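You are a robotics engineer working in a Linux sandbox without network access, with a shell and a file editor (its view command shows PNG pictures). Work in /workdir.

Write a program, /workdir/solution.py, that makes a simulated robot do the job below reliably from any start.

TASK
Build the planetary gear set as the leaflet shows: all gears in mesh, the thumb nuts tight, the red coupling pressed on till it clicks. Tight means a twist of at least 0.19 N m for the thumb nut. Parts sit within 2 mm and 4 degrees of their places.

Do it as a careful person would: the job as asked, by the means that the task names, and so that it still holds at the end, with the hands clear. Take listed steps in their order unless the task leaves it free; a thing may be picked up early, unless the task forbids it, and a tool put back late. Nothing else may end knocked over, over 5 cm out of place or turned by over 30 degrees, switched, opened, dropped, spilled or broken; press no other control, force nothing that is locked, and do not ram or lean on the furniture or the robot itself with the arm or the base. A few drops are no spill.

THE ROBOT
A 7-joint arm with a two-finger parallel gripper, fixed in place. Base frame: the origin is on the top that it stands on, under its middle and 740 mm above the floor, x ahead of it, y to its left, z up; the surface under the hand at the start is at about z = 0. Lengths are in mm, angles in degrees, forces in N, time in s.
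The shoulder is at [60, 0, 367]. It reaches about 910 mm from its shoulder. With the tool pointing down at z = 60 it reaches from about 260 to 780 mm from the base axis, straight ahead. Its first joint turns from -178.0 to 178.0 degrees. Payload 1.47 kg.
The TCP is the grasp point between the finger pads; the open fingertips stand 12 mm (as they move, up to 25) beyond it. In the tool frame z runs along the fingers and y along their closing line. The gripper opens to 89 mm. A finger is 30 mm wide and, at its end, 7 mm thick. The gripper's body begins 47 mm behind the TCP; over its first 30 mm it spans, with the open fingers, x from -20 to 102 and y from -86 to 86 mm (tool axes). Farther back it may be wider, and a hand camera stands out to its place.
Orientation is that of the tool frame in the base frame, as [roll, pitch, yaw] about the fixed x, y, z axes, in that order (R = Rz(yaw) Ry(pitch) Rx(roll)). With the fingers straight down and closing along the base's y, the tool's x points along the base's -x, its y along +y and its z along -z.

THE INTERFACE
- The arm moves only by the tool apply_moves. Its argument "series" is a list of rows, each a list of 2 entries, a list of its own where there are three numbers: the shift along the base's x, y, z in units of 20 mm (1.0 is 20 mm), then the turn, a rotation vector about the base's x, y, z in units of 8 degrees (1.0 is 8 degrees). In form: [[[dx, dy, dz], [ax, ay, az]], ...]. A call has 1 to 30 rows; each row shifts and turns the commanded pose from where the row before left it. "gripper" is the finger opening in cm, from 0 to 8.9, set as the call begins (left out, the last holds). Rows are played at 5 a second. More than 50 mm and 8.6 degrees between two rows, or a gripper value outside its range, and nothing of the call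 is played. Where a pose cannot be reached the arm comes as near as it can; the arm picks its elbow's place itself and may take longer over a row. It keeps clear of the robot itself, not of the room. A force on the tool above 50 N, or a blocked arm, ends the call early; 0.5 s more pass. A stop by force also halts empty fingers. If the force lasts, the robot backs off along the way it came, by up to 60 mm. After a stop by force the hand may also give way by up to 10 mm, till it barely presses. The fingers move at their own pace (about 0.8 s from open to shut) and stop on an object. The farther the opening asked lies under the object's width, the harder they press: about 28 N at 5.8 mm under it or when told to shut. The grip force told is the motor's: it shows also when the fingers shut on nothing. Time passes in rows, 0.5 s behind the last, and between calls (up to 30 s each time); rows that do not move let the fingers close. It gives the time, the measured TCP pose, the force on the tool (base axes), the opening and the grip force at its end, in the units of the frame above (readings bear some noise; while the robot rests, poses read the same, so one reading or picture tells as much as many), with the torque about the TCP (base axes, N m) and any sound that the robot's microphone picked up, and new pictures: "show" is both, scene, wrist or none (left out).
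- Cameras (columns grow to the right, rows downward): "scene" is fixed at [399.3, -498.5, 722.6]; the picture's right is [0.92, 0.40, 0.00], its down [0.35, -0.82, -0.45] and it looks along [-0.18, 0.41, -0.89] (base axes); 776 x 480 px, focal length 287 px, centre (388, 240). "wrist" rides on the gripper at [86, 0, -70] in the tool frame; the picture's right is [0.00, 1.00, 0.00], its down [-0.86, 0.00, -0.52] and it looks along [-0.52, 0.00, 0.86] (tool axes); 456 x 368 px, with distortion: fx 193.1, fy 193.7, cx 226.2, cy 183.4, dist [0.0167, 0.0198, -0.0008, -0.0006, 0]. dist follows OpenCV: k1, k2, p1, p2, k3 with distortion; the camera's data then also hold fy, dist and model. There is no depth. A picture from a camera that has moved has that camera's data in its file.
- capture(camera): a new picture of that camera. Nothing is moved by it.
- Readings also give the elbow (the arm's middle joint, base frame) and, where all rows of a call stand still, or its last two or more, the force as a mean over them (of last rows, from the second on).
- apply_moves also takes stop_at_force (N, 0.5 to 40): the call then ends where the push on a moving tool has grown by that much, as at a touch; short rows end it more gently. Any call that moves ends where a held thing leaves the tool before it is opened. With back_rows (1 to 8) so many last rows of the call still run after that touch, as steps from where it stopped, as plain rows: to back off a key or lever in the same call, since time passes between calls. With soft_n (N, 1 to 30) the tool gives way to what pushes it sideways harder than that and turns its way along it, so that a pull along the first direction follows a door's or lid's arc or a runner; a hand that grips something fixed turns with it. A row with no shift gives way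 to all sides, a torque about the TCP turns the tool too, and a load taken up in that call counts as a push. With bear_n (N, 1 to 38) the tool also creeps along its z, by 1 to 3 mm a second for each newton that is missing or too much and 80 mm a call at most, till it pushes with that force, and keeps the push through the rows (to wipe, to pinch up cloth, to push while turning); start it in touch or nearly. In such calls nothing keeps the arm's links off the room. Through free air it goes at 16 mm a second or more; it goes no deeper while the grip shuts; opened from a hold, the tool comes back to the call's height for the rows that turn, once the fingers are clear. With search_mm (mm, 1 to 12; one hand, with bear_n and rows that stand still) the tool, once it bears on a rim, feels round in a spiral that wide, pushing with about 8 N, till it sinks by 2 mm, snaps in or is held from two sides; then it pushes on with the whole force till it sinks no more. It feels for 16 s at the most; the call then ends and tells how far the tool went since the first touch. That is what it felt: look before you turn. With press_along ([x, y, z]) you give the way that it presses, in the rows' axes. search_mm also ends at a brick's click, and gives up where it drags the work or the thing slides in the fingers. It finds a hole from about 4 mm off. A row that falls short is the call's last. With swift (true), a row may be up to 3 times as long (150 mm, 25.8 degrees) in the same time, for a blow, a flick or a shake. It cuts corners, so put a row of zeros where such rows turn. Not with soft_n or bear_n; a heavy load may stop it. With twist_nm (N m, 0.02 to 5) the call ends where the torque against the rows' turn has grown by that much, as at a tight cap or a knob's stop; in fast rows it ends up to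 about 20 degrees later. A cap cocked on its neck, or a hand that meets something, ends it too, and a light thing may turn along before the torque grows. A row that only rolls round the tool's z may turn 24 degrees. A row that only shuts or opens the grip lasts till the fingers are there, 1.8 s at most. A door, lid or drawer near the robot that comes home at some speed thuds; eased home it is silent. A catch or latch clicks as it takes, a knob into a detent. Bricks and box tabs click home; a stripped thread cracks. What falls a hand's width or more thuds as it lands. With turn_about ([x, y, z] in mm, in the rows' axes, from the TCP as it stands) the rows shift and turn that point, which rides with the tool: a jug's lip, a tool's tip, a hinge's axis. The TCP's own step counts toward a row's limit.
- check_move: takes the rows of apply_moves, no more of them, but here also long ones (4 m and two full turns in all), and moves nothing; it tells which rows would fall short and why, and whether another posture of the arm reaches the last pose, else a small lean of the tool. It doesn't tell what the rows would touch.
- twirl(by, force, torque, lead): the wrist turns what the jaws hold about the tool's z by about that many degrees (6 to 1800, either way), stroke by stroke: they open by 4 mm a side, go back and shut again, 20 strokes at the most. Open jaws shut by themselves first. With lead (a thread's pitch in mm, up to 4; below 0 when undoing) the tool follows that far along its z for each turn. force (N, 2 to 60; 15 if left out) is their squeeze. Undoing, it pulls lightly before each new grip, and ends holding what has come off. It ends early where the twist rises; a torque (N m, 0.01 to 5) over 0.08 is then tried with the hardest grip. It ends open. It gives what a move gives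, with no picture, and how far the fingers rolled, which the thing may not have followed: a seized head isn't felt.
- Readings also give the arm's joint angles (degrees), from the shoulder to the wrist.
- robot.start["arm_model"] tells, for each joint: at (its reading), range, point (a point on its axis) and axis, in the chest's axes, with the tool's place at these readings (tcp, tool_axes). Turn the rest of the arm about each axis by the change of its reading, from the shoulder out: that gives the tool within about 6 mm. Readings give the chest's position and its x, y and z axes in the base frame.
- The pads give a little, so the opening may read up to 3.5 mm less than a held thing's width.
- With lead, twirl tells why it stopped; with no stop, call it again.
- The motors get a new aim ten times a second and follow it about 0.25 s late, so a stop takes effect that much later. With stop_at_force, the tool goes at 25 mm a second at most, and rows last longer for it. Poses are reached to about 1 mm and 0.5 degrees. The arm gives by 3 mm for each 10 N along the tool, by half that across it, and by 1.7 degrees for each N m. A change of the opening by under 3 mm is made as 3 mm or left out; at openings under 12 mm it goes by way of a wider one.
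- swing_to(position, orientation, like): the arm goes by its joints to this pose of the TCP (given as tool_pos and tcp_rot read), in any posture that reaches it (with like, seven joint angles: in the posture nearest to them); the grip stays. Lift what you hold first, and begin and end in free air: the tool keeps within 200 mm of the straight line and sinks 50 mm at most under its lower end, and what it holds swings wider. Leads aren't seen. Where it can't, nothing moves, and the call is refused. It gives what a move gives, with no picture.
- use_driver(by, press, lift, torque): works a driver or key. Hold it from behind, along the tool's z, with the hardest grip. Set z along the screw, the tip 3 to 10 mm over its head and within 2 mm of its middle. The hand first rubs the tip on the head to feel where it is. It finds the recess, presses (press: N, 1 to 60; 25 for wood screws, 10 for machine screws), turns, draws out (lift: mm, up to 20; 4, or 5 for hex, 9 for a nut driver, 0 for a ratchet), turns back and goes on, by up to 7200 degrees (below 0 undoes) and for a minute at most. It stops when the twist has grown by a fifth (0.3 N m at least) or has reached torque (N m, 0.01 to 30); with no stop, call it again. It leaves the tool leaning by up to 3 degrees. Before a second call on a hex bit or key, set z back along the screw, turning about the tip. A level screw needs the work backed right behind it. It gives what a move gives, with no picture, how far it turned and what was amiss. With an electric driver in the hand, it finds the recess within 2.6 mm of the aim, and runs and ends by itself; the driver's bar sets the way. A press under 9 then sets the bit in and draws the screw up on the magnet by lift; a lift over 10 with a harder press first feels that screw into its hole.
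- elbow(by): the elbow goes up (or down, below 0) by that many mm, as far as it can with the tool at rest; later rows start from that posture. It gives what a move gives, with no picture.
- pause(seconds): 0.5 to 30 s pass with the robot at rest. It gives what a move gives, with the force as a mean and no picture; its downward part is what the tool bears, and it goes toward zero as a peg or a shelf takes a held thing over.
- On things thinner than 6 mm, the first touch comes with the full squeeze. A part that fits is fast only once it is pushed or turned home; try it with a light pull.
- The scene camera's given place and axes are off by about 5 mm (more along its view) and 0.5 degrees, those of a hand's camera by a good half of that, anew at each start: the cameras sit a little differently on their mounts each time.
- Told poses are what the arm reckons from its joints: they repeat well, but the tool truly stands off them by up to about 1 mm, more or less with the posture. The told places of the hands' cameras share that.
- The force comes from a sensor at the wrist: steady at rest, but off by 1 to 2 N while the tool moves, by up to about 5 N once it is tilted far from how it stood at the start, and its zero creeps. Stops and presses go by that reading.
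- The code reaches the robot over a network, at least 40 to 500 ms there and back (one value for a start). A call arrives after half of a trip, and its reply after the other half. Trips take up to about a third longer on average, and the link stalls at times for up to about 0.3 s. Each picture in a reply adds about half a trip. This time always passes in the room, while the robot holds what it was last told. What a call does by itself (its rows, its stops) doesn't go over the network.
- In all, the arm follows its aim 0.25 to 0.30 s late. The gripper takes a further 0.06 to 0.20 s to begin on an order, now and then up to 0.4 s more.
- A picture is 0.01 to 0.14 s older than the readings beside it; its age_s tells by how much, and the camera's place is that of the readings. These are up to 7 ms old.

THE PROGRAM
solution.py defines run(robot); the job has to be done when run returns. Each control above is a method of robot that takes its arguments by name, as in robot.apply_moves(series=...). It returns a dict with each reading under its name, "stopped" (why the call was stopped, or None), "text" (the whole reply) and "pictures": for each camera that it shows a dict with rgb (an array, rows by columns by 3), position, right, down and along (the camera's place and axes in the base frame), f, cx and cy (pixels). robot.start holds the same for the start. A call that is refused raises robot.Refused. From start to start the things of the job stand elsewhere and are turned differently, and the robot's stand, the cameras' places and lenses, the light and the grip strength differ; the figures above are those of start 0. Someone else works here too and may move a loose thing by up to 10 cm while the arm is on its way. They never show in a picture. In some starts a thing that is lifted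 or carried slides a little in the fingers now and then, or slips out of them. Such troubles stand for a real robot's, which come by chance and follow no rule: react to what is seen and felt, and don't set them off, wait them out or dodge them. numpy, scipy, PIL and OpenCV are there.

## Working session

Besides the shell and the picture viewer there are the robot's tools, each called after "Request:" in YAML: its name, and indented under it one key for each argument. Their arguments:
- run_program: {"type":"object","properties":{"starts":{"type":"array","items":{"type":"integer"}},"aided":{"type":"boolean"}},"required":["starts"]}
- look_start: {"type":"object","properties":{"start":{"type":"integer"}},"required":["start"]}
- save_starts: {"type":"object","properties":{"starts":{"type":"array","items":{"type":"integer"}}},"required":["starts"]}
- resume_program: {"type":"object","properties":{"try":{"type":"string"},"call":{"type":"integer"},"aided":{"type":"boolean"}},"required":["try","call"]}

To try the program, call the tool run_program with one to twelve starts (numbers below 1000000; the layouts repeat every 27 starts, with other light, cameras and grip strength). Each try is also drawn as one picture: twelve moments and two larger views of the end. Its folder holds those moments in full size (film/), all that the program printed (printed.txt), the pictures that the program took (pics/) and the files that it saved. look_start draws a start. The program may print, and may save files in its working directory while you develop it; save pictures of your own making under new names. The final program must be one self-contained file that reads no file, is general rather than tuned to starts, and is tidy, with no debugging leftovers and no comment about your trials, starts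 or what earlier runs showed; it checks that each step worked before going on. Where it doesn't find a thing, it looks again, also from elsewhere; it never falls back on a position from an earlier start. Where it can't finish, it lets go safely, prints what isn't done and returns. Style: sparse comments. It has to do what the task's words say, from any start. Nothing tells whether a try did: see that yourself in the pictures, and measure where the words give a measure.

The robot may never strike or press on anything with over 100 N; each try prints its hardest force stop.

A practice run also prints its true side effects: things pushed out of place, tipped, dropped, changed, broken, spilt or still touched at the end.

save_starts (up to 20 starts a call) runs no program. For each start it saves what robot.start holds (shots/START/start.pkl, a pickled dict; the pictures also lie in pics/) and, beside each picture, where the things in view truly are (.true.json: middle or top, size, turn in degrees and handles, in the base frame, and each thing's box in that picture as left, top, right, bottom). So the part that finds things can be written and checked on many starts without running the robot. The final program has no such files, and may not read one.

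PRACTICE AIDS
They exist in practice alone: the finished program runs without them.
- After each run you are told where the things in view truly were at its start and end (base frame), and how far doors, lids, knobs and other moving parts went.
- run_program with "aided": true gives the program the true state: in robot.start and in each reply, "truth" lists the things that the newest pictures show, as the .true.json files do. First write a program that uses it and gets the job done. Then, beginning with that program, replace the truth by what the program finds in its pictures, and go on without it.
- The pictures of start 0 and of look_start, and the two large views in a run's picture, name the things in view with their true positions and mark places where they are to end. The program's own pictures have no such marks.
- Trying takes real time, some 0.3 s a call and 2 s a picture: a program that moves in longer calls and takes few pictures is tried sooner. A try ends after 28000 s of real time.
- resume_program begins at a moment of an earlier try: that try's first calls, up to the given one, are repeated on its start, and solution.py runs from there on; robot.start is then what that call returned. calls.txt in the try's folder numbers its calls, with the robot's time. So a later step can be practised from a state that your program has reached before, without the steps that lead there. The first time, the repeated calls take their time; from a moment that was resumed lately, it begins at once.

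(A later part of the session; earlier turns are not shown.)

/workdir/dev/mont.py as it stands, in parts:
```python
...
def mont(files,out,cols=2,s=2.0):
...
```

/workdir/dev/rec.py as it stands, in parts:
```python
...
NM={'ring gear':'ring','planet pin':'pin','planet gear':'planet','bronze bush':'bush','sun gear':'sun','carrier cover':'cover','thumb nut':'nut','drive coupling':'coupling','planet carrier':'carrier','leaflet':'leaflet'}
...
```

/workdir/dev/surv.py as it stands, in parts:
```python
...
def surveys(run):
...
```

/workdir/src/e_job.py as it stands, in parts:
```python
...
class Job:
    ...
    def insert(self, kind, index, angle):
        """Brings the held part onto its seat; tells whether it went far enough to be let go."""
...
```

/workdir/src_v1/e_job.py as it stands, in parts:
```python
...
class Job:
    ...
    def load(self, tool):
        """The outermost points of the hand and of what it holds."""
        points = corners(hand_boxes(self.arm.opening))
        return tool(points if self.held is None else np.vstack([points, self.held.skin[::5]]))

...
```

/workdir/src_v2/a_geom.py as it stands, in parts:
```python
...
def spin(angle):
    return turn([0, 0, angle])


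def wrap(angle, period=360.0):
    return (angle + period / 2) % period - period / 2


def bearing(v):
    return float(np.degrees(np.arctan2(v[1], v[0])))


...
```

```bash
cd /workdir; cat dev/build.sh dev/aid.py dev/off.py dev/mock.py dev/dump.py dev/surv.py dev/moved.py
```

```text
#!/bin/bash
# dev/build.sh [final]
cd /workdir; cat src/a_geom.py src/b_vision.py src/c_arm.py src/d_plan.py src/e_job.py > solution.py
[ "$1" = final ] || cat dev/rec.py dev/aid.py >> solution.py
python3 -c "import solution"

import traceback, base64, zlib
NOTES=[]; STATES=[]; STATE=None; EXTRA=True
_run=run
def run(robot):
    rec=Rec(robot)
    def note(*a): NOTES.append(f"{len(rec.log)-1} t{rec.log[-1][2].get('clock',0):.0f} "+' '.join(str(np.round(x,2)) if isinstance(x,(float,np.floating,np.ndarray)) else str(x) for x in a))
    def truth():
        for m,k,d in rec.log[::-1]:
            if d.get('truth'): return d['truth']
        return []
    def err(kind,pose):
        c=pose([0,0,SHAPES[kind].height/2]); T=[t for t in truth() if NM.get(t['name'])==kind]
        if not T: return 'notruth'
        t=min(T,key=lambda t:np.linalg.norm(c-t['centre']))
        return f"err{np.round(c-t['centre'],1)} lean {pose.lean:.1f}/{t['tilt']}"+(f" dyaw {wrap(pose.yaw-t['yaw'],PERIODS[kind]):.1f}" if kind in PERIODS else '')
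    def wrapm(cls,name,after):
        old=getattr(cls,name)
        def f(self,*a,**k):
            r=old(self,*a,**k); after(self,r,*a,**k); return r
        setattr(cls,name,f)
    G=globals(); last=[0]
    es=G['edge_scores']
    def es2(*a):
        r=es(*a); last[0]=float(r.max()); return r
    G['edge_scores']=es2
    ap=G['appraise']
    def ap2(views,thing,reach):
        r=ap(views,thing,reach)
        if reach==6: note('sight',thing.kind,r.score,'edge',last[0],'moved',r.pose.p-thing.pose.p,err(r.kind,r.pose))
        return r
    G['appraise']=ap2
    if not hasattr(Job,'_w'):
        Job._w=1
        wrapm(Job,'place_carrier',lambda j,r,t:note('place_carrier',r,last[0],err('carrier',j.site.carrier)))
        wrapm(Job,'calibrate',lambda j,r:note('calib',j.arm.mount,last[0],err('carrier',j.site.carrier)))
        wrapm(Job,'survey',lambda j,r,*a:note('survey',len(j.site.loose),'; '.join(f'{t.kind} {t.score:.2f} {t.pose.p.round()} {t.pose.lean:.0f}' for t in j.site.loose)))
        wrapm(Job,'track',lambda j,r,v:note('track',r,j.site.carrier.p,j.site.carrier.yaw))
        wrapm(Job,'match',lambda j,r,v,p:note(' match',p.kind,r.score,err(p.kind,j.site.carrier@r.pose)))
        wrapm(Job,'watch_hold',lambda j,r,v:note('hold',j.held.kind,j.held.score,j.held.pose.p,err(j.held.kind,v.tool@j.held.pose)))
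        wrapm(Job,'grasp',lambda j,r,t,*a:note('GRASP',t.kind,t.pose.p,'tilt',180-r.tool.lean,'cost',r.cost,'op',j.arm.opening,'gf',j.arm.reply['grip_force'],'off',j.arm.pose.p-r.tool.p,'q',j.arm.joints.round()))
        wrapm(Job,'feel',lambda j,r,g,*a:note(' feel left',r,'side',(j.arm.pose.p-g.p)[:2],'F',j.arm.force,bool(j.arm.stopped)))
        wrapm(Job,'insert',lambda j,r,k,i,a:note('INSERT',k,i,r,'foot',j.site.carrier.inverse()((j.arm.pose@j.held.pose).p)-j.site.seat(k,i).p*(1,1,0),'q',j.arm.joints.round()))
        wrapm(Job,'set_down',lambda j,r,l,*a:note('SETDOWN',l,j.site.loose[-1].pose.p))
        oldwring=Job.wring
        def wring(j,rest,last):
            n=len(rec.log); m0=j.arm.moment[2]; r=oldwring(j,rest,last)
            if EXTRA and len(j.site.built)==10 and r>TIGHTEN:
                for _ in range(8): j.arm.roll(-3)
            note('wring',r,'rest',rest,m0,[(round(d['tcp_rot'][2],1),d['moment'][2]) for m,k,d in rec.log[n:]],'F',j.arm.force); return r
        Job.wring=wring
        wrapm(Job,'tighten',lambda j,r,s:note('TIGHTENED',r))
        wrapm(Job,'press_coupling',lambda j,r:note('PRESSED',r,j.arm.heard))
        def oncall(a,r,name,**k):
            if name!='apply_moves' or 'bear_n' in k: note('  call',name,{x:y for x,y in k.items() if x not in('series','like','position','orientation')},a.pose.p,'|',a.stopped,'|',[l for l in a.reply['text'].split('\n') if l.split(':')[0] not in KNOWN])
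            elif a.stopped and 'as much as was asked' not in a.stopped or np.linalg.norm(a.force)>12: note('  STOP',a.pose.p,a.force,(a.stopped or '')[:90])
            if a.reply.get('heard'): note('  HEARD',a.reply['heard'])
        wrapm(Arm,'call',oncall)
        oldrec=Job.recover
        def recov(j): note('RECOVER',traceback.format_exc().strip().split('\n')[-1]); oldrec(j)
        Job.recover=recov
        oldfit=Job.fit
        def fit(j,k,i):
            P=lambda t:(t.kind,t.pose.p,t.pose.R,t.score)
            STATES.append(dict(call=len(rec.log)-1,kind=k,index=i,mount=j.arm.mount,carrier=(j.site.carrier.p,j.site.carrier.R),built=[P(t) for t in j.site.built],loose=[P(t) for t in j.site.loose],surveyed=j.surveyed,margins=zlib.compress(np.clip(j.site.margins,-120,120).astype(np.int8).tobytes()),start={k:v for k,v in j.start.items() if k not in('pictures','truth')}))
            note('==== fit',k,i); return oldfit(j,k,i)
        Job.fit=fit
    if STATE:
        st=pickle.loads(base64.b64decode(STATE)); now=rec.start; rec.start=st['start']
        def build(j):
            j.arm.note(now); j.arm.mount=st['mount']; j.site.carrier=Pose(*st['carrier']); T=lambda t:Thing(t[0],Pose(t[1],t[2]),t[3])
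            j.site.built=[T(t) for t in st['built']]; j.site.loose=[T(t) for t in st['loose']]; j.surveyed=st['surveyed']
            j.site.margins=np.frombuffer(zlib.decompress(st['margins']),np.int8).reshape(j.site.margins.shape).astype(np.float32)
            for k,i in STEPS[len(j.site.built):st.get('upto')]: j.step(k,i)
        Job.build=build
    try: _run(rec)
    except Exception: print(traceback.format_exc()[-700:]); note(traceback.format_exc())
    finally:
        rec.save(); open('notes.txt','w').write('\n'.join(NOTES)); pickle.dump(STATES,open('states.pkl','wb'))
KNOWN='stopped text clock tool_pos tcp_rot wrist_force moment opening grip_force elbow pictures truth'.split()+['joint angles','chest position','chest axes','mean force','stops so far','joints allow a turn about the tool\'s z of']
"""helpers to look at recorded runs offline"""
import sys,json,pickle,time
exec(''.join(open(f'src/{n}.py').read() for n in 'a_geom b_vision c_arm d_plan e_job'.split()))
exec(open('dev/rec.py').read())
class Dummy:
    class Refused(Exception): pass
def tool_of(d): return Pose(np.array(d['tool_pos'],float),Rotation.from_euler('xyz',d['tcp_rot'],degrees=True).as_matrix())
def pic(d,cam='wrist'): p=d['pictures'][cam]; return dict(p,rgb=cv2.imdecode(p['rgb'],1))
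def view(log,i,mount=None):
    d=log[i][2]; e=[x[2] for x in log[:i+1] if 'tool_pos' in x[2]][-1]; return View(pic(d),mount,tool_of(e),e['opening'])
def shots(log): return [i for i,(m,k,d) in enumerate(log) if (d.get('pictures') or {}).get('wrist') is not None]
def job(n=18):
    r=Dummy(); r.start=pickle.load(open(f'shots/{n}/start.pkl','rb')); return Job(r)
def draw(v,items,scale=3,box=None):
    im=cv2.resize(v.rgb[:,:,::-1].copy(),None,fx=scale,fy=scale,interpolation=cv2.INTER_CUBIC)
    for (shape,pose),c in zip(items,[(0,255,0),(0,0,255),(255,0,255),(255,255,0)]*9):
        for p in v.edges(shape,pose)[1]: cv2.circle(im,tuple(((p+.5)*scale).astype(int)),1,c,-1)
    if box is not None:
        c=(v.pixel(box[0])*scale).astype(int); h=box[1]*scale
        im=cv2.copyMakeBorder(im,h,h,h,h,0)[c[1]:c[1]+2*h,c[0]:c[0]+2*h]
    return im
"""kinematic mock with truth instead of vision: finds runtime errors and planning failures"""
import sys,json,pickle,time
exec(''.join(open(f'src/{n}.py').read() for n in 'a_geom b_vision c_arm d_plan e_job'.split()))
exec(open('dev/rec.py').read())
def world(s):
    th=json.load(open(f'shots/{s}/pics/000_scene.true.json'))['things']
    out=[];leaf=None
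    for t in th:
        k=NM.get(t['name']); c=np.array(t['centre'])
        if k=='leaflet': leaf=t
        elif k=='carrier': car=Pose(c*(1,1,0),spin(t['yaw']))
        elif k:
            if t['tilt']>30:
                lean,foot=RESTS[k][-1]; p=Pose(UP*foot,spin(t['yaw']+(0))@turn([0,lean,0]))
                p=p.moved((c-p([0,0,SHAPES[k].height/2]))*(1,1,0))
            else: p=Pose(np.array([*c[:2],max(t['foot_top_z'][0],0)]),spin(t['yaw']))
            out.append(Thing(k,p,1.3))
    return car,out,leaf
class Mock:
    class Refused(Exception): pass
    def __init__(s,n):
        s.start=pickle.load(open(f'shots/{n}/start.pkl','rb')); s.car,s.things,s.leaf=world(n)
        s.kin=Arm(s); s.pose=s.kin.pose; s.op=88.8; s.held=None; s.clock=0; s.calls=0; s.pics=0; s.notes=[]; s.mom=0; s.snap=''
        s.stand=stand_points(); s.q=s.kin.joints
    def reply(s,stopped=None):
        s.calls+=1; s.clock+=0.8
        return dict(tool_pos=s.pose.p.tolist(),tcp_rot=Rotation.from_matrix(s.pose.R).as_euler('xyz',degrees=True).tolist(),wrist_force=[0,0,0],moment=[0,0,s.mom],opening=s.op,stopped=stopped,text='',heard=s.snap,**{'joint angles':[0]*7},pictures=s.start['pictures'])
    def support(s,t):
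        loc=s.car.inverse()@t.pose
        if np.hypot(*loc.p[:2])<60: return t.pose.p[2]-HEIGHTS[t.kind][1]
        return t.skin[:,2].min()
    def apply_moves(s,series,gripper=None,stop_at_force=None,show=None,**k):
        assert 1<=len(series)<=30
        if show: s.pics+=1
        if gripper is not None:
            assert 0<=gripper<=8.9
            g=gripper*10
            if s.held and g>s.op+1:
                t=s.held[0]; s.held=None; loc=s.car.inverse()@t.pose
                if np.hypot(*loc.p[:2])<60: t.pose=t.pose.moved(UP*(HEIGHTS[t.kind][0]-t.pose.p[2]))
                else: t.pose=t.pose.moved(-UP*t.skin[:,2].min())
            if not s.held:
                if g<s.op:
                    for t in s.things:
                        l=s.pose.inverse()(t.skin); l=l[(abs(l[:,0])<15)&(abs(l[:,1])<s.op/2)&(l[:,2]<25)&(l[:,2]>-10)]
                        if len(l) and np.ptp(l[:,1])>g:
                            g=np.ptp(l[:,1])-0.5; s.held=(t,s.pose.inverse()@t.pose)
                            if t.kind=='ring': g=15.2
                s.op=g
            if not s.held: s.mom=0
        for sh,ro in series:
            sh,ro=np.array(sh)*20.,np.array(ro)*8.
            assert np.linalg.norm(sh)<=50 and np.linalg.norm(ro)<=(24 if not sh.any() and not ro[:2].any() else 8.6),(sh,ro)
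        for sh,ro in series:
            sh,ro=np.array(sh)*20.,np.array(ro)*8.
            n=int(np.linalg.norm(sh)/(0.5 if stop_at_force else 12))+1
            s.clock+=max(0.2,np.linalg.norm(sh)/25 if stop_at_force else 0)
            for i in range(n):
                new=s.pose.moved(sh/n,ro/n)
                sp=s.kin.spare_reach(new)
                if sp<0 or sp>508: s.notes.append(f'reach {new.p.round()} {sp:.0f}'); return s.reply('short')
                if s.held and s.held[0].kind=='nut' and s.car.inverse()(s.held[0].pose.p)[2]<54 and level_gap(s.held[0].pose.p,s.car.p)<60:
                    t=s.held[0]; t.turned=getattr(t,'turned',0)-ro[2]/n; s.pose=new
                    s.mom=float(np.clip((t.turned-2200)*0.004,0,0.3))
                    if s.mom>k.get('twist_nm',9): return s.reply('twist')
                    continue
                if s.held:
                    t=s.held[0]; old=t.pose; t.pose=new@s.held[1]
                    if s.support(t)<-0.3 and sh[2]<0:
                        t.pose=old
                        if not stop_at_force: s.notes.append(f'rammed {t.kind}')
                        return s.reply('force')
                if new(corners(hand_boxes(s.op)))[:,2].min()<-0.3:
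                    if not stop_at_force: s.notes.append('rammed bench')
                    return s.reply('force')
                if s.op<6 and level_gap(new.p,s.car.p)<5:
                    if new.p[2]<25+102 and stop_at_force: return s.reply('force')
                    if new.p[2]<25+96: s.snap='snap'
                s.pose=new
                if (not stop_at_force or i==n-1) and np.linalg.norm(sh)+np.linalg.norm(ro)>0:
                    B=hand_boxes(s.op)
                    for name,pts in [('stand',s.stand),('carrier',s.car(SHAPES['carrier'].skin))]+[(t.kind,t.skin) for t in s.things if not(s.held and t is s.held[0]) and level_gap(t.middle,new.p)<260]:
                        if box_gap(new,B,pts)<=0: s.notes.append(f'hand hits {name} at {new.p.round()} held {s.held and s.held[0].kind}')
                        if s.held and level_gap(s.held[0].middle,s.car.p)>45 and s.held[0].kind!='ring':
                            sk=s.held[0].shape.skin
                            if box_gap(s.held[0].pose,[(sk.min(0)*.8,sk.max(0)*(.8,.8,1))],pts)<=0: s.notes.append(f'{s.held[0].kind} hits {name} at {new.p.round()}')
        return s.reply()
    def check_move(s,series):
        assert len(series)<=30
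        p=s.pose; ok=True
        for sh,ro in series:
            p=p.moved(np.array(sh)*20.,np.array(ro)*8.); ok&=0<s.kin.spare_reach(p)<508
        return dict(text='every row is in reach' if ok else 'no')
    def swing_to(s,position,orientation,like):
        s.pose=Pose(np.array(position),Rotation.from_euler('xyz',orientation,degrees=True).as_matrix()); s.clock+=3; return s.reply()
    def twirl(s,**k): s.clock+=180; s.op=33; return s.reply('torque')
def patch(m):
    g=globals()
    def fsurvey(site,views,wanted,dismissed):
        pts=grid(MAP_TICKS,MAP_TICKS,[0]); mar=330-abs(np.cross(unit(m.car.p),pts)[:,2])
        if m.leaf:
            l=Pose(np.array(m.leaf['centre'])*(1,1,0),spin(m.leaf['yaw'])).inverse()(pts)
            mar=np.minimum(mar,np.hypot(np.maximum(abs(l[:,0])-210,0),np.maximum(abs(l[:,1])-96,0))-1)
        site.margins=mar.reshape(site.margins.shape).astype(np.float32)
        site.loose=[Thing(t.kind,t.pose,1.3) for t in m.things if level_gap(t.middle,m.car.p)>60]
    Site.survey=fsurvey
    g['carrier_spot']=lambda v:(0.8,m.car.p.copy())
    def pc(job,turns): job.site.carrier=m.car; return True
    Job.place_carrier=pc
    g['fit_mount']=lambda v,p:(1,np.zeros(6),m.car)
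    g['edge_scores']=lambda *a:np.array([0.6])
    Job.track=lambda j,v:True
    def match(j,v,part):
        p=j.site.carrier(part.pose.p); return Thing(part.kind,part.pose,0.6*any(t.kind==part.kind and np.linalg.norm(t.pose.p-p)<2 for t in m.things))
    Job.match=match
    def wh(j,v): j.held=Thing(j.held.kind,m.held[1],0.6)
    Job.watch_hold=wh
    def ap(v,t,r):
        o=min((o for o in m.things if o.kind==t.kind),key=lambda o:level_gap(o.middle,t.middle)); return Thing(t.kind,o.pose,1.3)
    g['appraise']=ap
    if not hasattr(Job,'_grasp'):
        Job._grasp,Job._sd=Job.grasp,Job.set_down
    def gr(j,t,gs,dragging=False):
        r=Job._grasp(j,t,gs,dragging); tilt=180-r.tool.lean
        if r.cost>20 or tilt>1: m.notes.append(f'{t.kind} r{j.arm.radius(t.middle):.0f} cost {r.cost:.0f} tilt {tilt:.0f} lean {t.pose.lean:.0f}>{r.lean:.0f}'+' drag'*dragging)
        return r
    Job.grasp=gr
    def sd(j,lean): k=j.held.kind; Job._sd(j,lean); m.notes.append(f'setdown {k}')
    Job.set_down=sd
if __name__=='__main__':
  for n in map(int,sys.argv[1:]):
    t0=time.time(); m=Mock(n); patch(m)
    print('==',n,len(m.things)); run(m)
    seen=[]; [seen.append(x) for x in m.notes if x.split(' at ')[0] not in [y.split(' at ')[0] for y in seen[-3:]]]
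    print(f'   cpu {time.time()-t0:.0f} clock {m.clock:.0f} calls {m.calls} pics {m.pics}:','; '.join(seen)[:900],flush=True)
import sys,pickle,numpy as np
np.set_printoptions(precision=1,suppress=True,linewidth=200)
log=pickle.load(open(f'runs/{sys.argv[1]}/log.pkl','rb'))
for i in range(int(sys.argv[2]),min(int(sys.argv[3])+1,len(log))):
    m,k,d=log[i]
    if 'tool_pos' not in d: print(i,m,d.get('text',d.get('refused',''))[:int(sys.argv[4]) if len(sys.argv)>4 else 100].replace('\n',' ')); continue
    s=np.array(k.get('series',[[[0]*3]*2]),float); o={a:(round(b,2) if isinstance(b,float) else b) for a,b in k.items() if a not in('series','like','position','orientation')}
    print(i,m[:5],len(s),s[:,0].sum(0)*20,(s[:,1].sum(0)*8),*[f'{a[:6]}={b}' for a,b in o.items()],'>',np.array(d['tool_pos']),np.array(d['tcp_rot']),'F',np.array(d['wrist_force']),'M',d['moment'],d['opening'],np.array(d['joint angles']).round().astype(int),(d['stopped'] or '')[:40])
"""re-run the surveys of recorded runs: surv.py RUN[:k,k] ..."""
exec(open('dev/off.py').read())
def surveys(run):
    log=pickle.load(open(f'runs/{run}/log.pkl','rb')); st=pickle.load(open(f'runs/{run}/states.pkl','rb'))
    for l in open(f'runs/{run}/notes.txt'):
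        w=l.split()
        if len(w)>2 and w[2]=='survey':
            end=int(w[0]); s=[x for x in st if x['call']<=end][-1]; idx=[]
            for i in shots(log)[::-1]:
                if s['call']<i<=end and (not idx or idx[-1]-i<=4) and log[i][2]['opening']>85: idx.append(i)
            yield end,s,[view(log,i,s['mount']) for i in idx[::-1]],[t for i in idx for t in log[i][2].get('truth',[])]
def report(site,th):
    out=[]
    for t in site.loose:
        c=[(level_gap(t.middle,np.array(x['centre'])),x['tilt']) for x in th if NM.get(x['name'])==t.kind]
        d,tilt=min(c) if c else (999,0)
        if t.score<1.15 or d>6 or abs(tilt-t.pose.lean)>15: out.append(f"{t.kind} {t.score:.2f} {t.middle[:2].round()} lean {t.pose.lean:.0f}"+(' FALSE' if d>12 else ' ok' if abs(tilt-t.pose.lean)<15 else f' tilt {tilt}'))
    return '; '.join(out)
if __name__=='__main__':
  for a in sys.argv[1:]:
    run,_,ks=a.partition(':')
    if run.startswith('009'):
        th,pics,out=pickle.load(open(f'runs/{run}/survey.pkl','rb'))
        V=[View(p,None,Pose(np.array(pos),Rotation.from_euler('xyz',r,degrees=True).as_matrix()),88.8) for n,p,pos,r,q in out]
        c=[t for t in th if t['name']=='planet carrier'][0]
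        _,mount,pose=fit_mount(V[7:],Pose(np.array([*c['centre'][:2],0.]),spin(c['yaw'])))
        for v in V: v.remount(mount)
        site=Site(pose); t0=time.time(); site.survey(V[:7],dict(COUNTS),[]); print(run,len(site.loose),f'{time.time()-t0:.0f}s',report(site,th),flush=True); continue
    for k,(end,s,V,th) in enumerate(surveys(run)):
        if ks and str(k) not in ks.split(','): continue
        site=Site(Pose(*s['carrier'])); w={kind:COUNTS[kind]-sum(b[0]==kind for b in s['built']) for kind in COUNTS}; w={a:b for a,b in w.items() if b}
        t0=time.time(); site.survey(V,w,[]); print(run,end,len(V),len(site.loose),'/',sum(w.values()),f'{time.time()-t0:.0f}s',report(site,th),flush=True)
"""moved.py RUN name : calls at which the named thing's truth changed"""
import sys,pickle,numpy as np
for run in sys.argv[2:]:
    log=pickle.load(open(f'{run}/log.pkl','rb')); last=None; n=0
    for i,(m,k,d) in enumerate(log):
        for t in d.get('truth') or []:
            if t['name']==sys.argv[1]:
                c=np.array([*t['centre'],t['yaw']])
                if last is not None and abs(c-last[1]).max()>1.5 and n<4: n+=1; print(run,last[0],i,last[1],c,d.get('tool_pos'),d.get('tcp_rot'))
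                if last is None or abs(c-last[1]).max()>1.5: last=[i,c]
                last[0]=i
```

```bash
cd /workdir; ls runs shots; ls runs/015_start20 | head; cat shots/22/pics/*scene*.true.json | head -60; df -h . | tail -1
```

```text
runs:
003_start10
004_start0
005_start0
006_start0
007_start0
008_start10
009_start0
009_start14
009_start2
009_start20
009_start22
009_start5
010_start18
011_start18
012_start18
013_start11
013_start18
013_start20
013_start8
014_start11
014_start18
014_start20
014_start8
015_start10
015_start14
015_start20
015_start22
015_start23
015_start24
015_start4
015_start5

shots:
0
1
10
11
12
13
14
15
16
17
18
19
2
20
21
22
23
24
25
26
27
28
3
4
5
6
7
8
9
calls.txt
film
film.png
log.pkl
notes.txt
pics
printed.txt
solution.py
states.pkl
{"time_s": 0.0, "things": [{"name": "planet carrier", "centre": [548.0, -21.0, 32.0], "size": [144.0, 144.0, 64.0], "yaw": -93.0, "tilt": 0, "foot_top_z": [0.0, 65.0], "box": [485, 208, 560, 259]}, {"name": "ring gear", "centre": [740.0, 13.0, 7.0], "size": [129.0, 130.0, 14.0], "yaw": 48.0, "tilt": 0, "foot_top_z": [0.0, 14.0], "box": [447, 181, 492, 212]}, {"name": "planet pin", "centre": [314.0, 7.0, 25.0], "size": [20.0, 20.0, 50.0], "yaw": 136.0, "tilt": 0, "foot_top_z": [0.0, 50.0], "box": [578, 286, 592, 302]}, {"name": "planet gear", "centre": [370.0, -96.0, 12.0], "size": [42.0, 42.0, 24.0], "yaw": 6.0, "tilt": 0, "foot_top_z": [0.0, 25.0], "box": [585, 259, 605, 275]}, {"name": "planet pin", "centre": [546.0, -156.0, 25.0], "size": [20.0, 20.0, 50.0], "yaw": -123.0, "tilt": 0, "foot_top_z": [0.0, 50.0], "box": [556, 204, 566, 220]}, {"name": "planet gear", "centre": [472.0, -167.0, 12.0], "size": [42.0, 42.0, 24.0], "yaw": 32.0, "tilt": 0, "foot_top_z": [0.0, 25.0], "box": [574, 225, 592, 239]},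 {"name": "planet pin", "centre": [245.0, -273.0, 9.0], "size": [20.0, 20.0, 50.0], "yaw": 169.0, "tilt": 97, "foot_top_z": [-8.0, 26.0], "box": [681, 270, 697, 281]}, {"name": "planet gear", "centre": [283.0, -282.0, 12.0], "size": [42.0, 42.0, 24.0], "yaw": 94.0, "tilt": 0, "foot_top_z": [0.0, 25.0], "box": [665, 256, 687, 272]}, {"name": "bronze bush", "centre": [811.0, -160.0, 7.0], "size": [24.0, 24.0, 15.0], "yaw": 146.0, "tilt": 0, "foot_top_z": [0.0, 15.0], "box": [496, 165, 504, 172]}, {"name": "sun gear", "centre": [272.0, 75.0, 35.0], "size": [34.0, 34.0, 69.0], "yaw": 79.0, "tilt": 0, "foot_top_z": [0.0, 69.0], "box": [567, 306, 588, 331]}, {"name": "carrier cover", "centre": [722.0, -164.0, 9.0], "size": [91.0, 91.0, 18.0], "yaw": 103.0, "tilt": 0, "foot_top_z": [0.0, 18.0], "box": [504, 175, 534, 194]}, {"name": "thumb nut", "centre": [243.0, -120.0, 12.0], "size": [25.0, 25.0, 24.0], "yaw": 74.0, "tilt": 0, "foot_top_z": [0.0, 24.0], "box": [642, 292, 656, 305]}, {"name": "thumb nut", "centre": [366.0, 12.0, 12.0], "size": [25.0, 25.0, 24.0], "yaw": 95.0, "tilt": 0, "foot_top_z": [0.0, 24.0], "box": [559, 275, 572, 288]}, {"name": "thumb nut", "centre": [442.0, -245.0, 12.0], "size": [25.0, 25.0, 24.0], "yaw": 122.0, "tilt": 0, "foot_top_z": [0.0, 24.0], "box": [608, 222, 620, 233]}, {"name": "drive coupling", "centre": [601.0, -168.0, 13.0], "size": [28.0, 28.0, 26.0], "yaw": 137.0, "tilt": 0, "foot_top_z": [0.0, 26.0], "box": [543, 197, 555, 210]}, {"name": "leaflet", "centre": [562.0, -423.0, 133.0], "size": [420.0, 193.0, 265.0], "yaw": 180.0, "tilt": 0, "foot_top_z": [0.0, 265.0], "box": [547, 90, 751, 242]}]}/dev/vda        252G  2.3G   79G   3% /
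```

```bash
cd /workdir; cat > dev/leaf0.py <<'EOF'
exec(open('dev/off.py').read())
np.set_printoptions(precision=0,suppress=True)
for s in range(29):
    th=[]
    for cam in('scene','wrist'):
        th+=json.load(open(f'shots/{s}/pics/000_{cam}.true.json'))['things']
    c=[t for t in th if t['name']=='planet carrier'][0]; L=[t for t in th if t['name']=='leaflet']
    st=pickle.load(open(f'shots/{s}/start.pkl','rb'))
    az=bearing(np.array(c['centre'])-(60,0,0))
    if not L: print(s,'none',round(az)); continue
    l=L[0]; 
    print(s,'carrier',c['centre'][:2],'az',round(az),'leaf',l['centre'],l['yaw'],l['size'],'rel',spin(-az)@(np.array(l['centre'])-(60,0,0)),round(wrap(l['yaw']-az)),'cam',np.array(st['pictures']['scene']['position']),sorted({t['name'] for t in th}-set(NM)))
EOF
python3 dev/leaf0.py; cat dev/mont.py dev/rec.py
```

```text
0 carrier [400.0, -307.0] az -42 leaf [650.0, -138.0, 133.0] -44.0 [420.0, 193.0, 265.0] rel [530. 293. 133.] -2 cam [ 399. -498.  723.] []
1 none 3
2 carrier [530.0, -41.0] az -5 leaf [407.0, -372.0, 133.0] 178.0 [420.0, 193.0, 265.0] rel [ 378. -340.  133.] -177 cam [219. 648. 725.] []
3 carrier [502.0, -48.0] az -6 leaf [526.0, -388.0, 133.0] 173.0 [420.0, 193.0, 265.0] rel [ 505. -335.  133.] 179 cam [399. 498. 723.] []
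4 carrier [474.0, 53.0] az 7 leaf [527.0, -266.0, 133.0] -171.0 [420.0, 193.0, 265.0] rel [ 429. -323.  133.] -178 cam [ 52. 649. 725.] []
5 carrier [476.0, 104.0] az 14 leaf [477.0, 347.0, 133.0] 1.0 [420.0, 193.0, 265.0] rel [489. 236. 133.] -13 cam [ 400. -647.  724.] []
6 none -9
7 none -4
8 carrier [491.0, 33.0] az 4 leaf [440.0, -282.0, 133.0] -175.0 [420.0, 193.0, 265.0] rel [ 357. -310.  133.] -179 cam [400. 647. 563.] []
9 carrier [295.0, -440.0] az -62 leaf [20.0, -650.0, 133.0] 140.0 [420.0, 193.0, 265.0] rel [ 555. -342.  133.] -158 cam [  52. -650.  563.] []
10 carrier [418.0, 328.0] az 42 leaf [173.0, 535.0, 133.0] 42.0 [420.0, 193.0, 265.0] rel [445. 318. 133.] 0 cam [ 221. -498.  724.] []
11 carrier [434.0, 80.0] az 12 leaf [490.0, 372.0, 133.0] 0.0 [420.0, 193.0, 265.0] rel [498. 274. 133.] -12 cam [ 400. -647.  723.] []
12 none 21
13 carrier [476.0, 94.0] az 13 leaf [525.0, 379.0, 133.0] -3.0 [420.0, 193.0, 265.0] rel [537. 267. 133.] -16 cam [ 401. -648.  565.] []
14 none -4
15 carrier [504.0, -133.0] az -17 leaf [495.0, -400.0, 133.0] 180.0 [420.0, 193.0, 265.0] rel [ 531. -258.  133.] -163 cam [ 51. 647. 564.] []
16 none 13
17 none -1
18 none -14
19 carrier [481.0, 55.0] az 7 leaf [450.0, -339.0, 133.0] 175.0 [420.0, 193.0, 265.0] rel [ 343. -387.  133.] 168 cam [400. 498. 723.] []
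20 none 6
21 carrier [500.0, 35.0] az 5 leaf [475.0, -285.0, 133.0] 177.0 [420.0, 193.0, 265.0] rel [ 391. -317.  133.] 172 cam [221. 647. 724.] []
22 carrier [548.0, -21.0] az -2 leaf [562.0, -423.0, 133.0] 180.0 [420.0, 193.0, 265.0] rel [ 520. -401.  133.] -178 cam [ 52. 649. 723.] []
23 none -1
24 carrier [385.0, -360.0] az -48 leaf [168.0, -549.0, 133.0] 124.0 [420.0, 193.0, 265.0] rel [ 480. -288.  133.] 172 cam [ 399. -499.  562.] []
25 none 16
26 carrier [499.0, 79.0] az 10 leaf [455.0, 393.0, 133.0] -4.0 [420.0, 193.0, 265.0] rel [458. 317. 133.] -14 cam [ 222. -498.  564.] []
27 none -42
28 carrier [540.0, 21.0] az 3 leaf [493.0, 371.0, 133.0] -2.0 [420.0, 193.0, 265.0] rel [449. 352. 133.] -5 cam [ 220. -496.  563.] []
import sys,cv2,numpy as np
def mont(files,out,cols=2,s=2.0):
    T=[]
    for f in files:
        im=cv2.imread(f) if isinstance(f,str) else f
        im=cv2.resize(im,None,fx=s,fy=s,interpolation=cv2.INTER_CUBIC)
        if isinstance(f,str): cv2.putText(im,f.split('/')[-1][:-4],(4,14),0,.5,(0,255,255),1)
        T.append(im)
    h=max(t.shape[0] for t in T); w=max(t.shape[1] for t in T)
    T=[cv2.copyMakeBorder(t,0,h-t.shape[0],0,w-t.shape[1],0) for t in T]
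    while len(T)%cols: T.append(T[0]*0)
    cv2.imwrite(out,np.vstack([np.hstack(T[i:i+cols]) for i in range(0,len(T),cols)]))
if __name__=='__main__':
    mont(sys.argv[3:],'/workdir/dev/a.png',int(sys.argv[1]),float(sys.argv[2]))


import pickle, time
np.set_printoptions(precision=2, suppress=True, linewidth=170)
NM={'ring gear':'ring','planet pin':'pin','planet gear':'planet','bronze bush':'bush','sun gear':'sun','carrier cover':'cover','thumb nut':'nut','drive coupling':'coupling','planet carrier':'carrier','leaflet':'leaflet'}
class Rec:
    def __init__(s, robot):
        s.r=robot; s.start=robot.start; s.Refused=robot.Refused; s.log=[('start',{},s.strip(robot.start))]
    def strip(s,d):
        d=dict(d)
        if d.get('pictures'):
            d['pictures']={k:dict(v,rgb=cv2.imencode('.png',np.asarray(v['rgb']))[1]) for k,v in d['pictures'].items()}
        return d
    def __getattr__(s,name):
        def f(**k):
            try: d=getattr(s.r,name)(**k)
            except s.Refused as e:
                s.log.append((name,k,{'refused':str(e)})); raise
            s.log.append((name,k,s.strip(d))); return d
        return f
    def save(s): pickle.dump(s.log,open('log.pkl','wb'))
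```

```bash
cd /workdir; cat > dev/sv.py <<'EOF'
"""sv.py RUN k : montage of the k-th survey"""
exec(open('dev/surv.py').read().split("if __name__")[0])
sys.path.insert(0,'dev'); from mont import mont
end,s,V,th=list(surveys(sys.argv[1]))[int(sys.argv[2])]
mont([v.rgb[:,:,::-1].copy() for v in V[:9]],'dev/a.png',3,1.2)
EOF
python3 dev/sv.py 015_start20 0
```

```text
(no output)
```

View /workdir/dev/a.png

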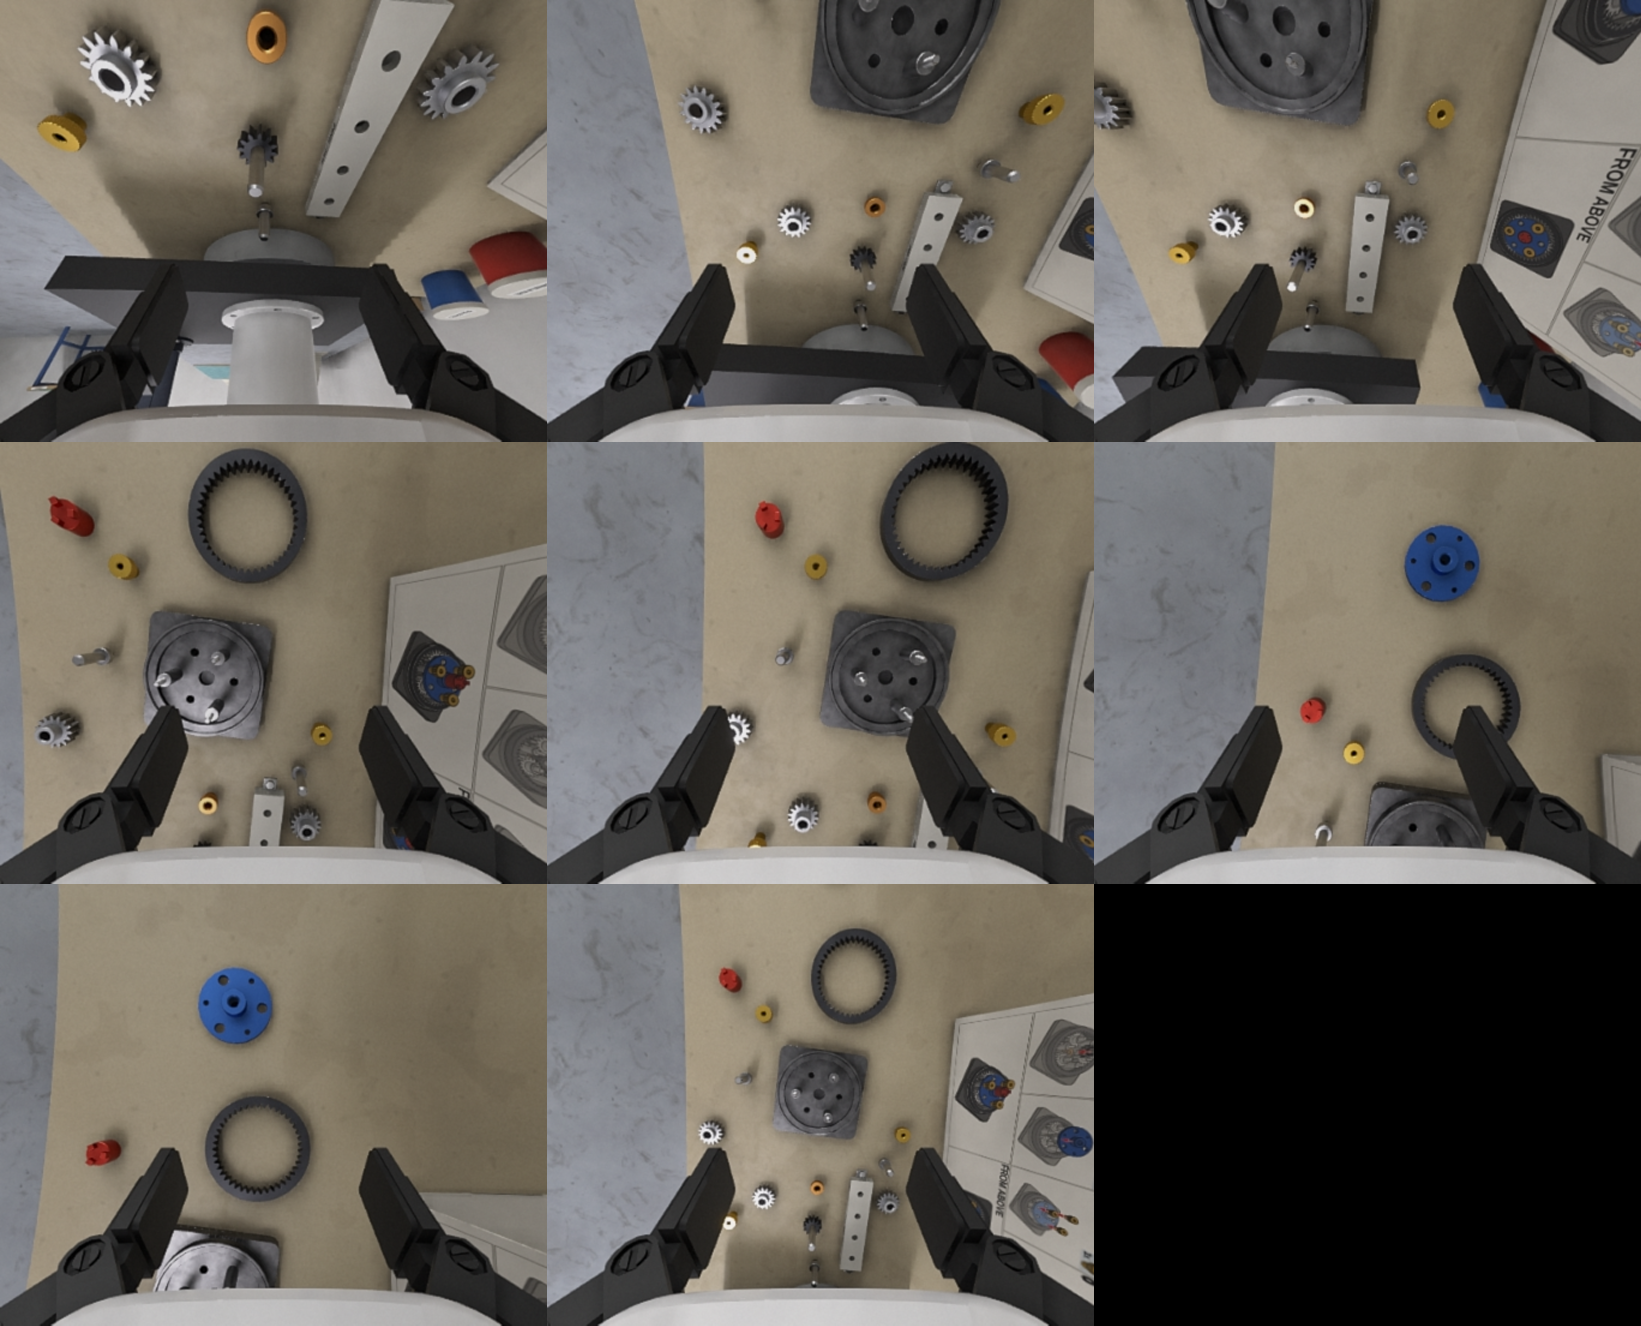

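```bash
cd /workdir; for r in runs/01[345]_*; do grep -H "RECOVER" $r/notes.txt | cut -c1-170; done
```

```text
runs/014_start11/notes.txt:333 t797 RECOVER <run_path>.Trouble: the nut holds only 0.00 N m
runs/014_start11/notes.txt:337 t802 RECOVER <run_path>.Trouble: the arm did not get through: out of reach
runs/014_start11/notes.txt:341 t807 RECOVER <run_path>.Trouble: the arm did not get through: out of reach
runs/014_start11/notes.txt:345 t812 RECOVER <run_path>.Trouble: the arm did not get through: out of reach
runs/014_start11/notes.txt:349 t817 RECOVER <run_path>.Trouble: the arm did not get through: out of reach
runs/014_start11/notes.txt:353 t822 RECOVER <run_path>.Trouble: the arm did not get through: out of reach
runs/014_start18/notes.txt:261 t445 RECOVER <run_path>.Trouble: the fingers do not get around the nut
runs/014_start18/notes.txt:335 t788 RECOVER <run_path>.Trouble: the nut holds only 0.00 N m
runs/014_start18/notes.txt:342 t796 RECOVER <run_path>.Trouble: the fingers do not get around the nut
runs/014_start18/notes.txt:349 t806 RECOVER <run_path>.Trouble: the fingers do not get around the nut
runs/014_start18/notes.txt:356 t815 RECOVER <run_path>.Trouble: the fingers do not get around the nut
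runs/014_start18/notes.txt:363 t824 RECOVER <run_path>.Trouble: the fingers do not get around the nut
runs/014_start18/notes.txt:370 t833 RECOVER <run_path>.Trouble: the fingers do not get around the nut
runs/014_start20/notes.txt:140 t279 RECOVER <run_path>.Trouble: the sun slipped out of the fingers
runs/014_start20/notes.txt:187 t372 RECOVER <run_path>.Trouble: the planet slipped out of the fingers
runs/014_start20/notes.txt:374 t665 RECOVER <run_path>.Trouble: the planet slipped out of the fingers
runs/014_start20/notes.txt:478 t840 RECOVER <run_path>.Trouble: the planet slipped out of the fingers
runs/014_start8/notes.txt:294 t629 RECOVER <run_path>.Trouble: the nut holds only 0.00 N m
runs/014_start8/notes.txt:298 t635 RECOVER <run_path>.Trouble: the arm did not get through: out of reach
runs/014_start8/notes.txt:302 t640 RECOVER <run_path>.Trouble: the arm did not get through: out of reach
runs/014_start8/notes.txt:306 t645 RECOVER <run_path>.Trouble: the arm did not get through: out of reach
runs/014_start8/notes.txt:310 t650 RECOVER <run_path>.Trouble: the arm did not get through: out of reach
runs/014_start8/notes.txt:314 t655 RECOVER <run_path>.Trouble: the arm did not get through: out of reach
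runs/015_start10/notes.txt:30 t75 RECOVER <run_path>.Trouble: the ring is not where it was seen
runs/015_start10/notes.txt:247 t416 RECOVER <run_path>.Slip: the planet slipped out of the fingers
runs/015_start10/notes.txt:295 t503 RECOVER <run_path>.Trouble: the sun is not where it was seen
runs/015_start10/notes.txt:321 t558 RECOVER <run_path>.Trouble: the sun is not where it was seen
runs/015_start10/notes.txt:348 t612 RECOVER <run_path>.Trouble: the sun is not where it was seen
runs/015_start10/notes.txt:373 t662 RECOVER <run_path>.Trouble: the sun is not where it was seen
runs/015_start10/notes.txt:400 t713 RECOVER <run_path>.Trouble: the sun is not where it was seen
runs/015_start10/notes.txt:438 t781 RECOVER <run_path>.Trouble: no sun was found
runs/015_start10/notes.txt:474 t854 RECOVER <run_path>.Trouble: no sun was found
runs/015_start14/notes.txt:116 t221 RECOVER <run_path>.Slip: the pin slipped out of the fingers
runs/015_start14/notes.txt:141 t283 RECOVER <run_path>.Trouble: the pin is not where it was seen
runs/015_start14/notes.txt:182 t386 RECOVER <run_path>.Trouble: the pin is not where it was seen
runs/015_start14/notes.txt:222 t474 RECOVER <run_path>.Trouble: no pin was found
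runs/015_start14/notes.txt:256 t565 RECOVER <run_path>.Trouble: no pin was found
runs/015_start14/notes.txt:292 t657 RECOVER <run_path>.Trouble: no pin was found
runs/015_start14/notes.txt:326 t744 RECOVER <run_path>.Trouble: no pin was found
runs/015_start20/notes.txt:88 t194 RECOVER <run_path>.Slip: the pin slipped out of the fingers
runs/015_start20/notes.txt:96 t212 RECOVER <run_path>.Trouble: the pin is not on its seat
runs/015_start20/notes.txt:142 t307 RECOVER <run_path>.Trouble: the pin is not where it was seen
runs/015_start20/notes.txt:185 t406 RECOVER <run_path>.Trouble: the pin is not where it was seen
runs/015_start20/notes.txt:235 t523 RECOVER <run_path>.Trouble: the pin is not where it was seen
runs/015_start20/notes.txt:273 t611 RECOVER <run_path>.Trouble: no pin was found
runs/015_start20/notes.txt:309 t713 RECOVER <run_path>.Trouble: no pin was found
runs/015_start20/notes.txt:343 t811 RECOVER <run_path>.Trouble: no pin was found
runs/015_start20/notes.txt:379 t911 RECOVER <run_path>.Trouble: no pin was found
runs/015_start20/notes.txt:413 t1006 RECOVER <run_path>.Trouble: no pin was found
runs/015_start20/notes.txt:449 t1110 RECOVER <run_path>.Trouble: no pin was found
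runs/015_start22/notes.txt:139 t256 RECOVER <run_path>.Trouble: there is no room for the fingers at the pin
runs/015_start22/notes.txt:161 t310 RECOVER <run_path>.Trouble: there is no room for the fingers at the pin
runs/015_start22/notes.txt:183 t365 RECOVER <run_path>.Trouble: there is no room for the fingers at the pin
runs/015_start22/notes.txt:205 t420 RECOVER <run_path>.Trouble: there is no room for the fingers at the pin
runs/015_start22/notes.txt:229 t483 RECOVER <run_path>.Trouble: there is no room for the fingers at the pin
runs/015_start22/notes.txt:251 t538 RECOVER <run_path>.Trouble: there is no room for the fingers at the pin
runs/015_start22/notes.txt:273 t594 RECOVER <run_path>.Trouble: there is no room for the fingers at the pin
runs/015_start23/notes.txt:61 t150 RECOVER <run_path>.Trouble: the ring is not on its seat
runs/015_start23/notes.txt:95 t218 RECOVER <run_path>.Trouble: no ring was found
runs/015_start23/notes.txt:131 t312 RECOVER <run_path>.Trouble: no ring was found
runs/015_start23/notes.txt:165 t400 RECOVER <run_path>.Trouble: no ring was found
runs/015_start23/notes.txt:201 t497 RECOVER <run_path>.Trouble: no ring was found
runs/015_start23/notes.txt:235 t584 RECOVER <run_path>.Trouble: no ring was found
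runs/015_start23/notes.txt:271 t676 RECOVER <run_path>.Trouble: no ring was found
runs/015_start4/notes.txt:30 t88 RECOVER <run_path>.Trouble: the ring is not where it was seen
runs/015_start5/notes.txt:116 t240 RECOVER <run_path>.Slip: the pin slipped out of the fingers
runs/015_start5/notes.txt:436 t960 RECOVER <run_path>.Trouble: the fingers missed the nut
```

```bash
cd /workdir; cat > dev/slips.py <<'EOF'
exec(open('dev/off.py').read())
np.set_printoptions(precision=0,suppress=True)
for run in sys.argv[1:]:
    log=pickle.load(open(f'{run}/log.pkl','rb'))
    g=None
    for l in open(f'{run}/notes.txt'):
        w=l.split()
        if len(w)>3 and w[2]=='GRASP': g=(int(w[0]),w[3],w[1])
        if 'RECOVER' in l and 'slipped' in l:
            i=int(w[0]); d=log[i][2]; print(run,'grasp',g,'slip',i,w[1],'tool',np.array(d['tool_pos']),(d['stopped'] or '')[:30],d.get('heard'),'rows',len(log[i][1].get('series',[])))
            before=[t for m,k,e in log[:g[0]] for t in (e.get('truth') or []) if NM.get(t['name'])==g[1]]
            seen=[]
            for m,k,e in log[i:i+30]:
                for t in e.get('truth') or []:
                    if t['name']=='planet carrier': car=t['centre']
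                    if NM.get(t['name'])==g[1] and not any(np.linalg.norm(np.array(t['centre'])-b['centre'])<3 for b in before+seen): seen.append(t); print('     ',t['centre'],'tilt',t['tilt'],'from tool',np.array(t['centre'])-d['tool_pos'])
EOF
python3 dev/slips.py runs/01[345]_*
```

```text
runs/014_start20 grasp (137, 'sun', 't274') slip 140 t279 tool [363.  79. 115.] stopped in row 5: the held thi None rows 6
      [379.0, 64.0, 14.0] tilt 104 from tool [  16.  -15. -101.]
runs/014_start20 grasp (186, 'planet', 't370') slip 187 t372 tool [290. 124.  85.] stopped in row 4: the held thi None rows 4
      [294.0, 129.0, 12.0] tilt 0 from tool [  4.   5. -73.]
runs/014_start20 grasp (371, 'planet', 't661') slip 374 t665 tool [355.  92.  97.] stopped in row 4: the held thi None rows 5
      [343.0, 140.0, 12.0] tilt 0 from tool [-12.  48. -85.]
runs/014_start20 grasp (475, 'planet', 't835') slip 478 t840 tool [322. 167.  89.] stopped in row 4: the held thi None rows 5
      [316.0, 178.0, 12.0] tilt 0 from tool [ -6.  11. -77.]
runs/015_start10 grasp (246, 'planet', 't414') slip 247 t416 tool [578. 567.  92.] stopped in row 4: the held thi None rows 4
      [576.0, 563.0, 12.0] tilt 0 from tool [ -2.  -4. -80.]
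runs/015_start14 grasp (115, 'pin', 't219') slip 116 t221 tool [ 193. -260.  103.] stopped in row 4: the held thi None rows 4
      [196.0, -234.0, 15.0] tilt 69 from tool [  3.  26. -88.]
runs/015_start20 grasp (86, 'pin', 't190') slip 88 t194 tool [485.   7. 138.] stopped in row 6: the held thi None rows 6
      [479.0, 27.0, 27.0] tilt 110 from tool [  -6.   20. -111.]
runs/015_start5 grasp (114, 'pin', 't236') slip 116 t240 tool [624.  71. 109.] stopped in row 1: the held thi None rows 7
      [623.0, 105.0, 9.0] tilt 97 from tool [  -1.   34. -100.]
```

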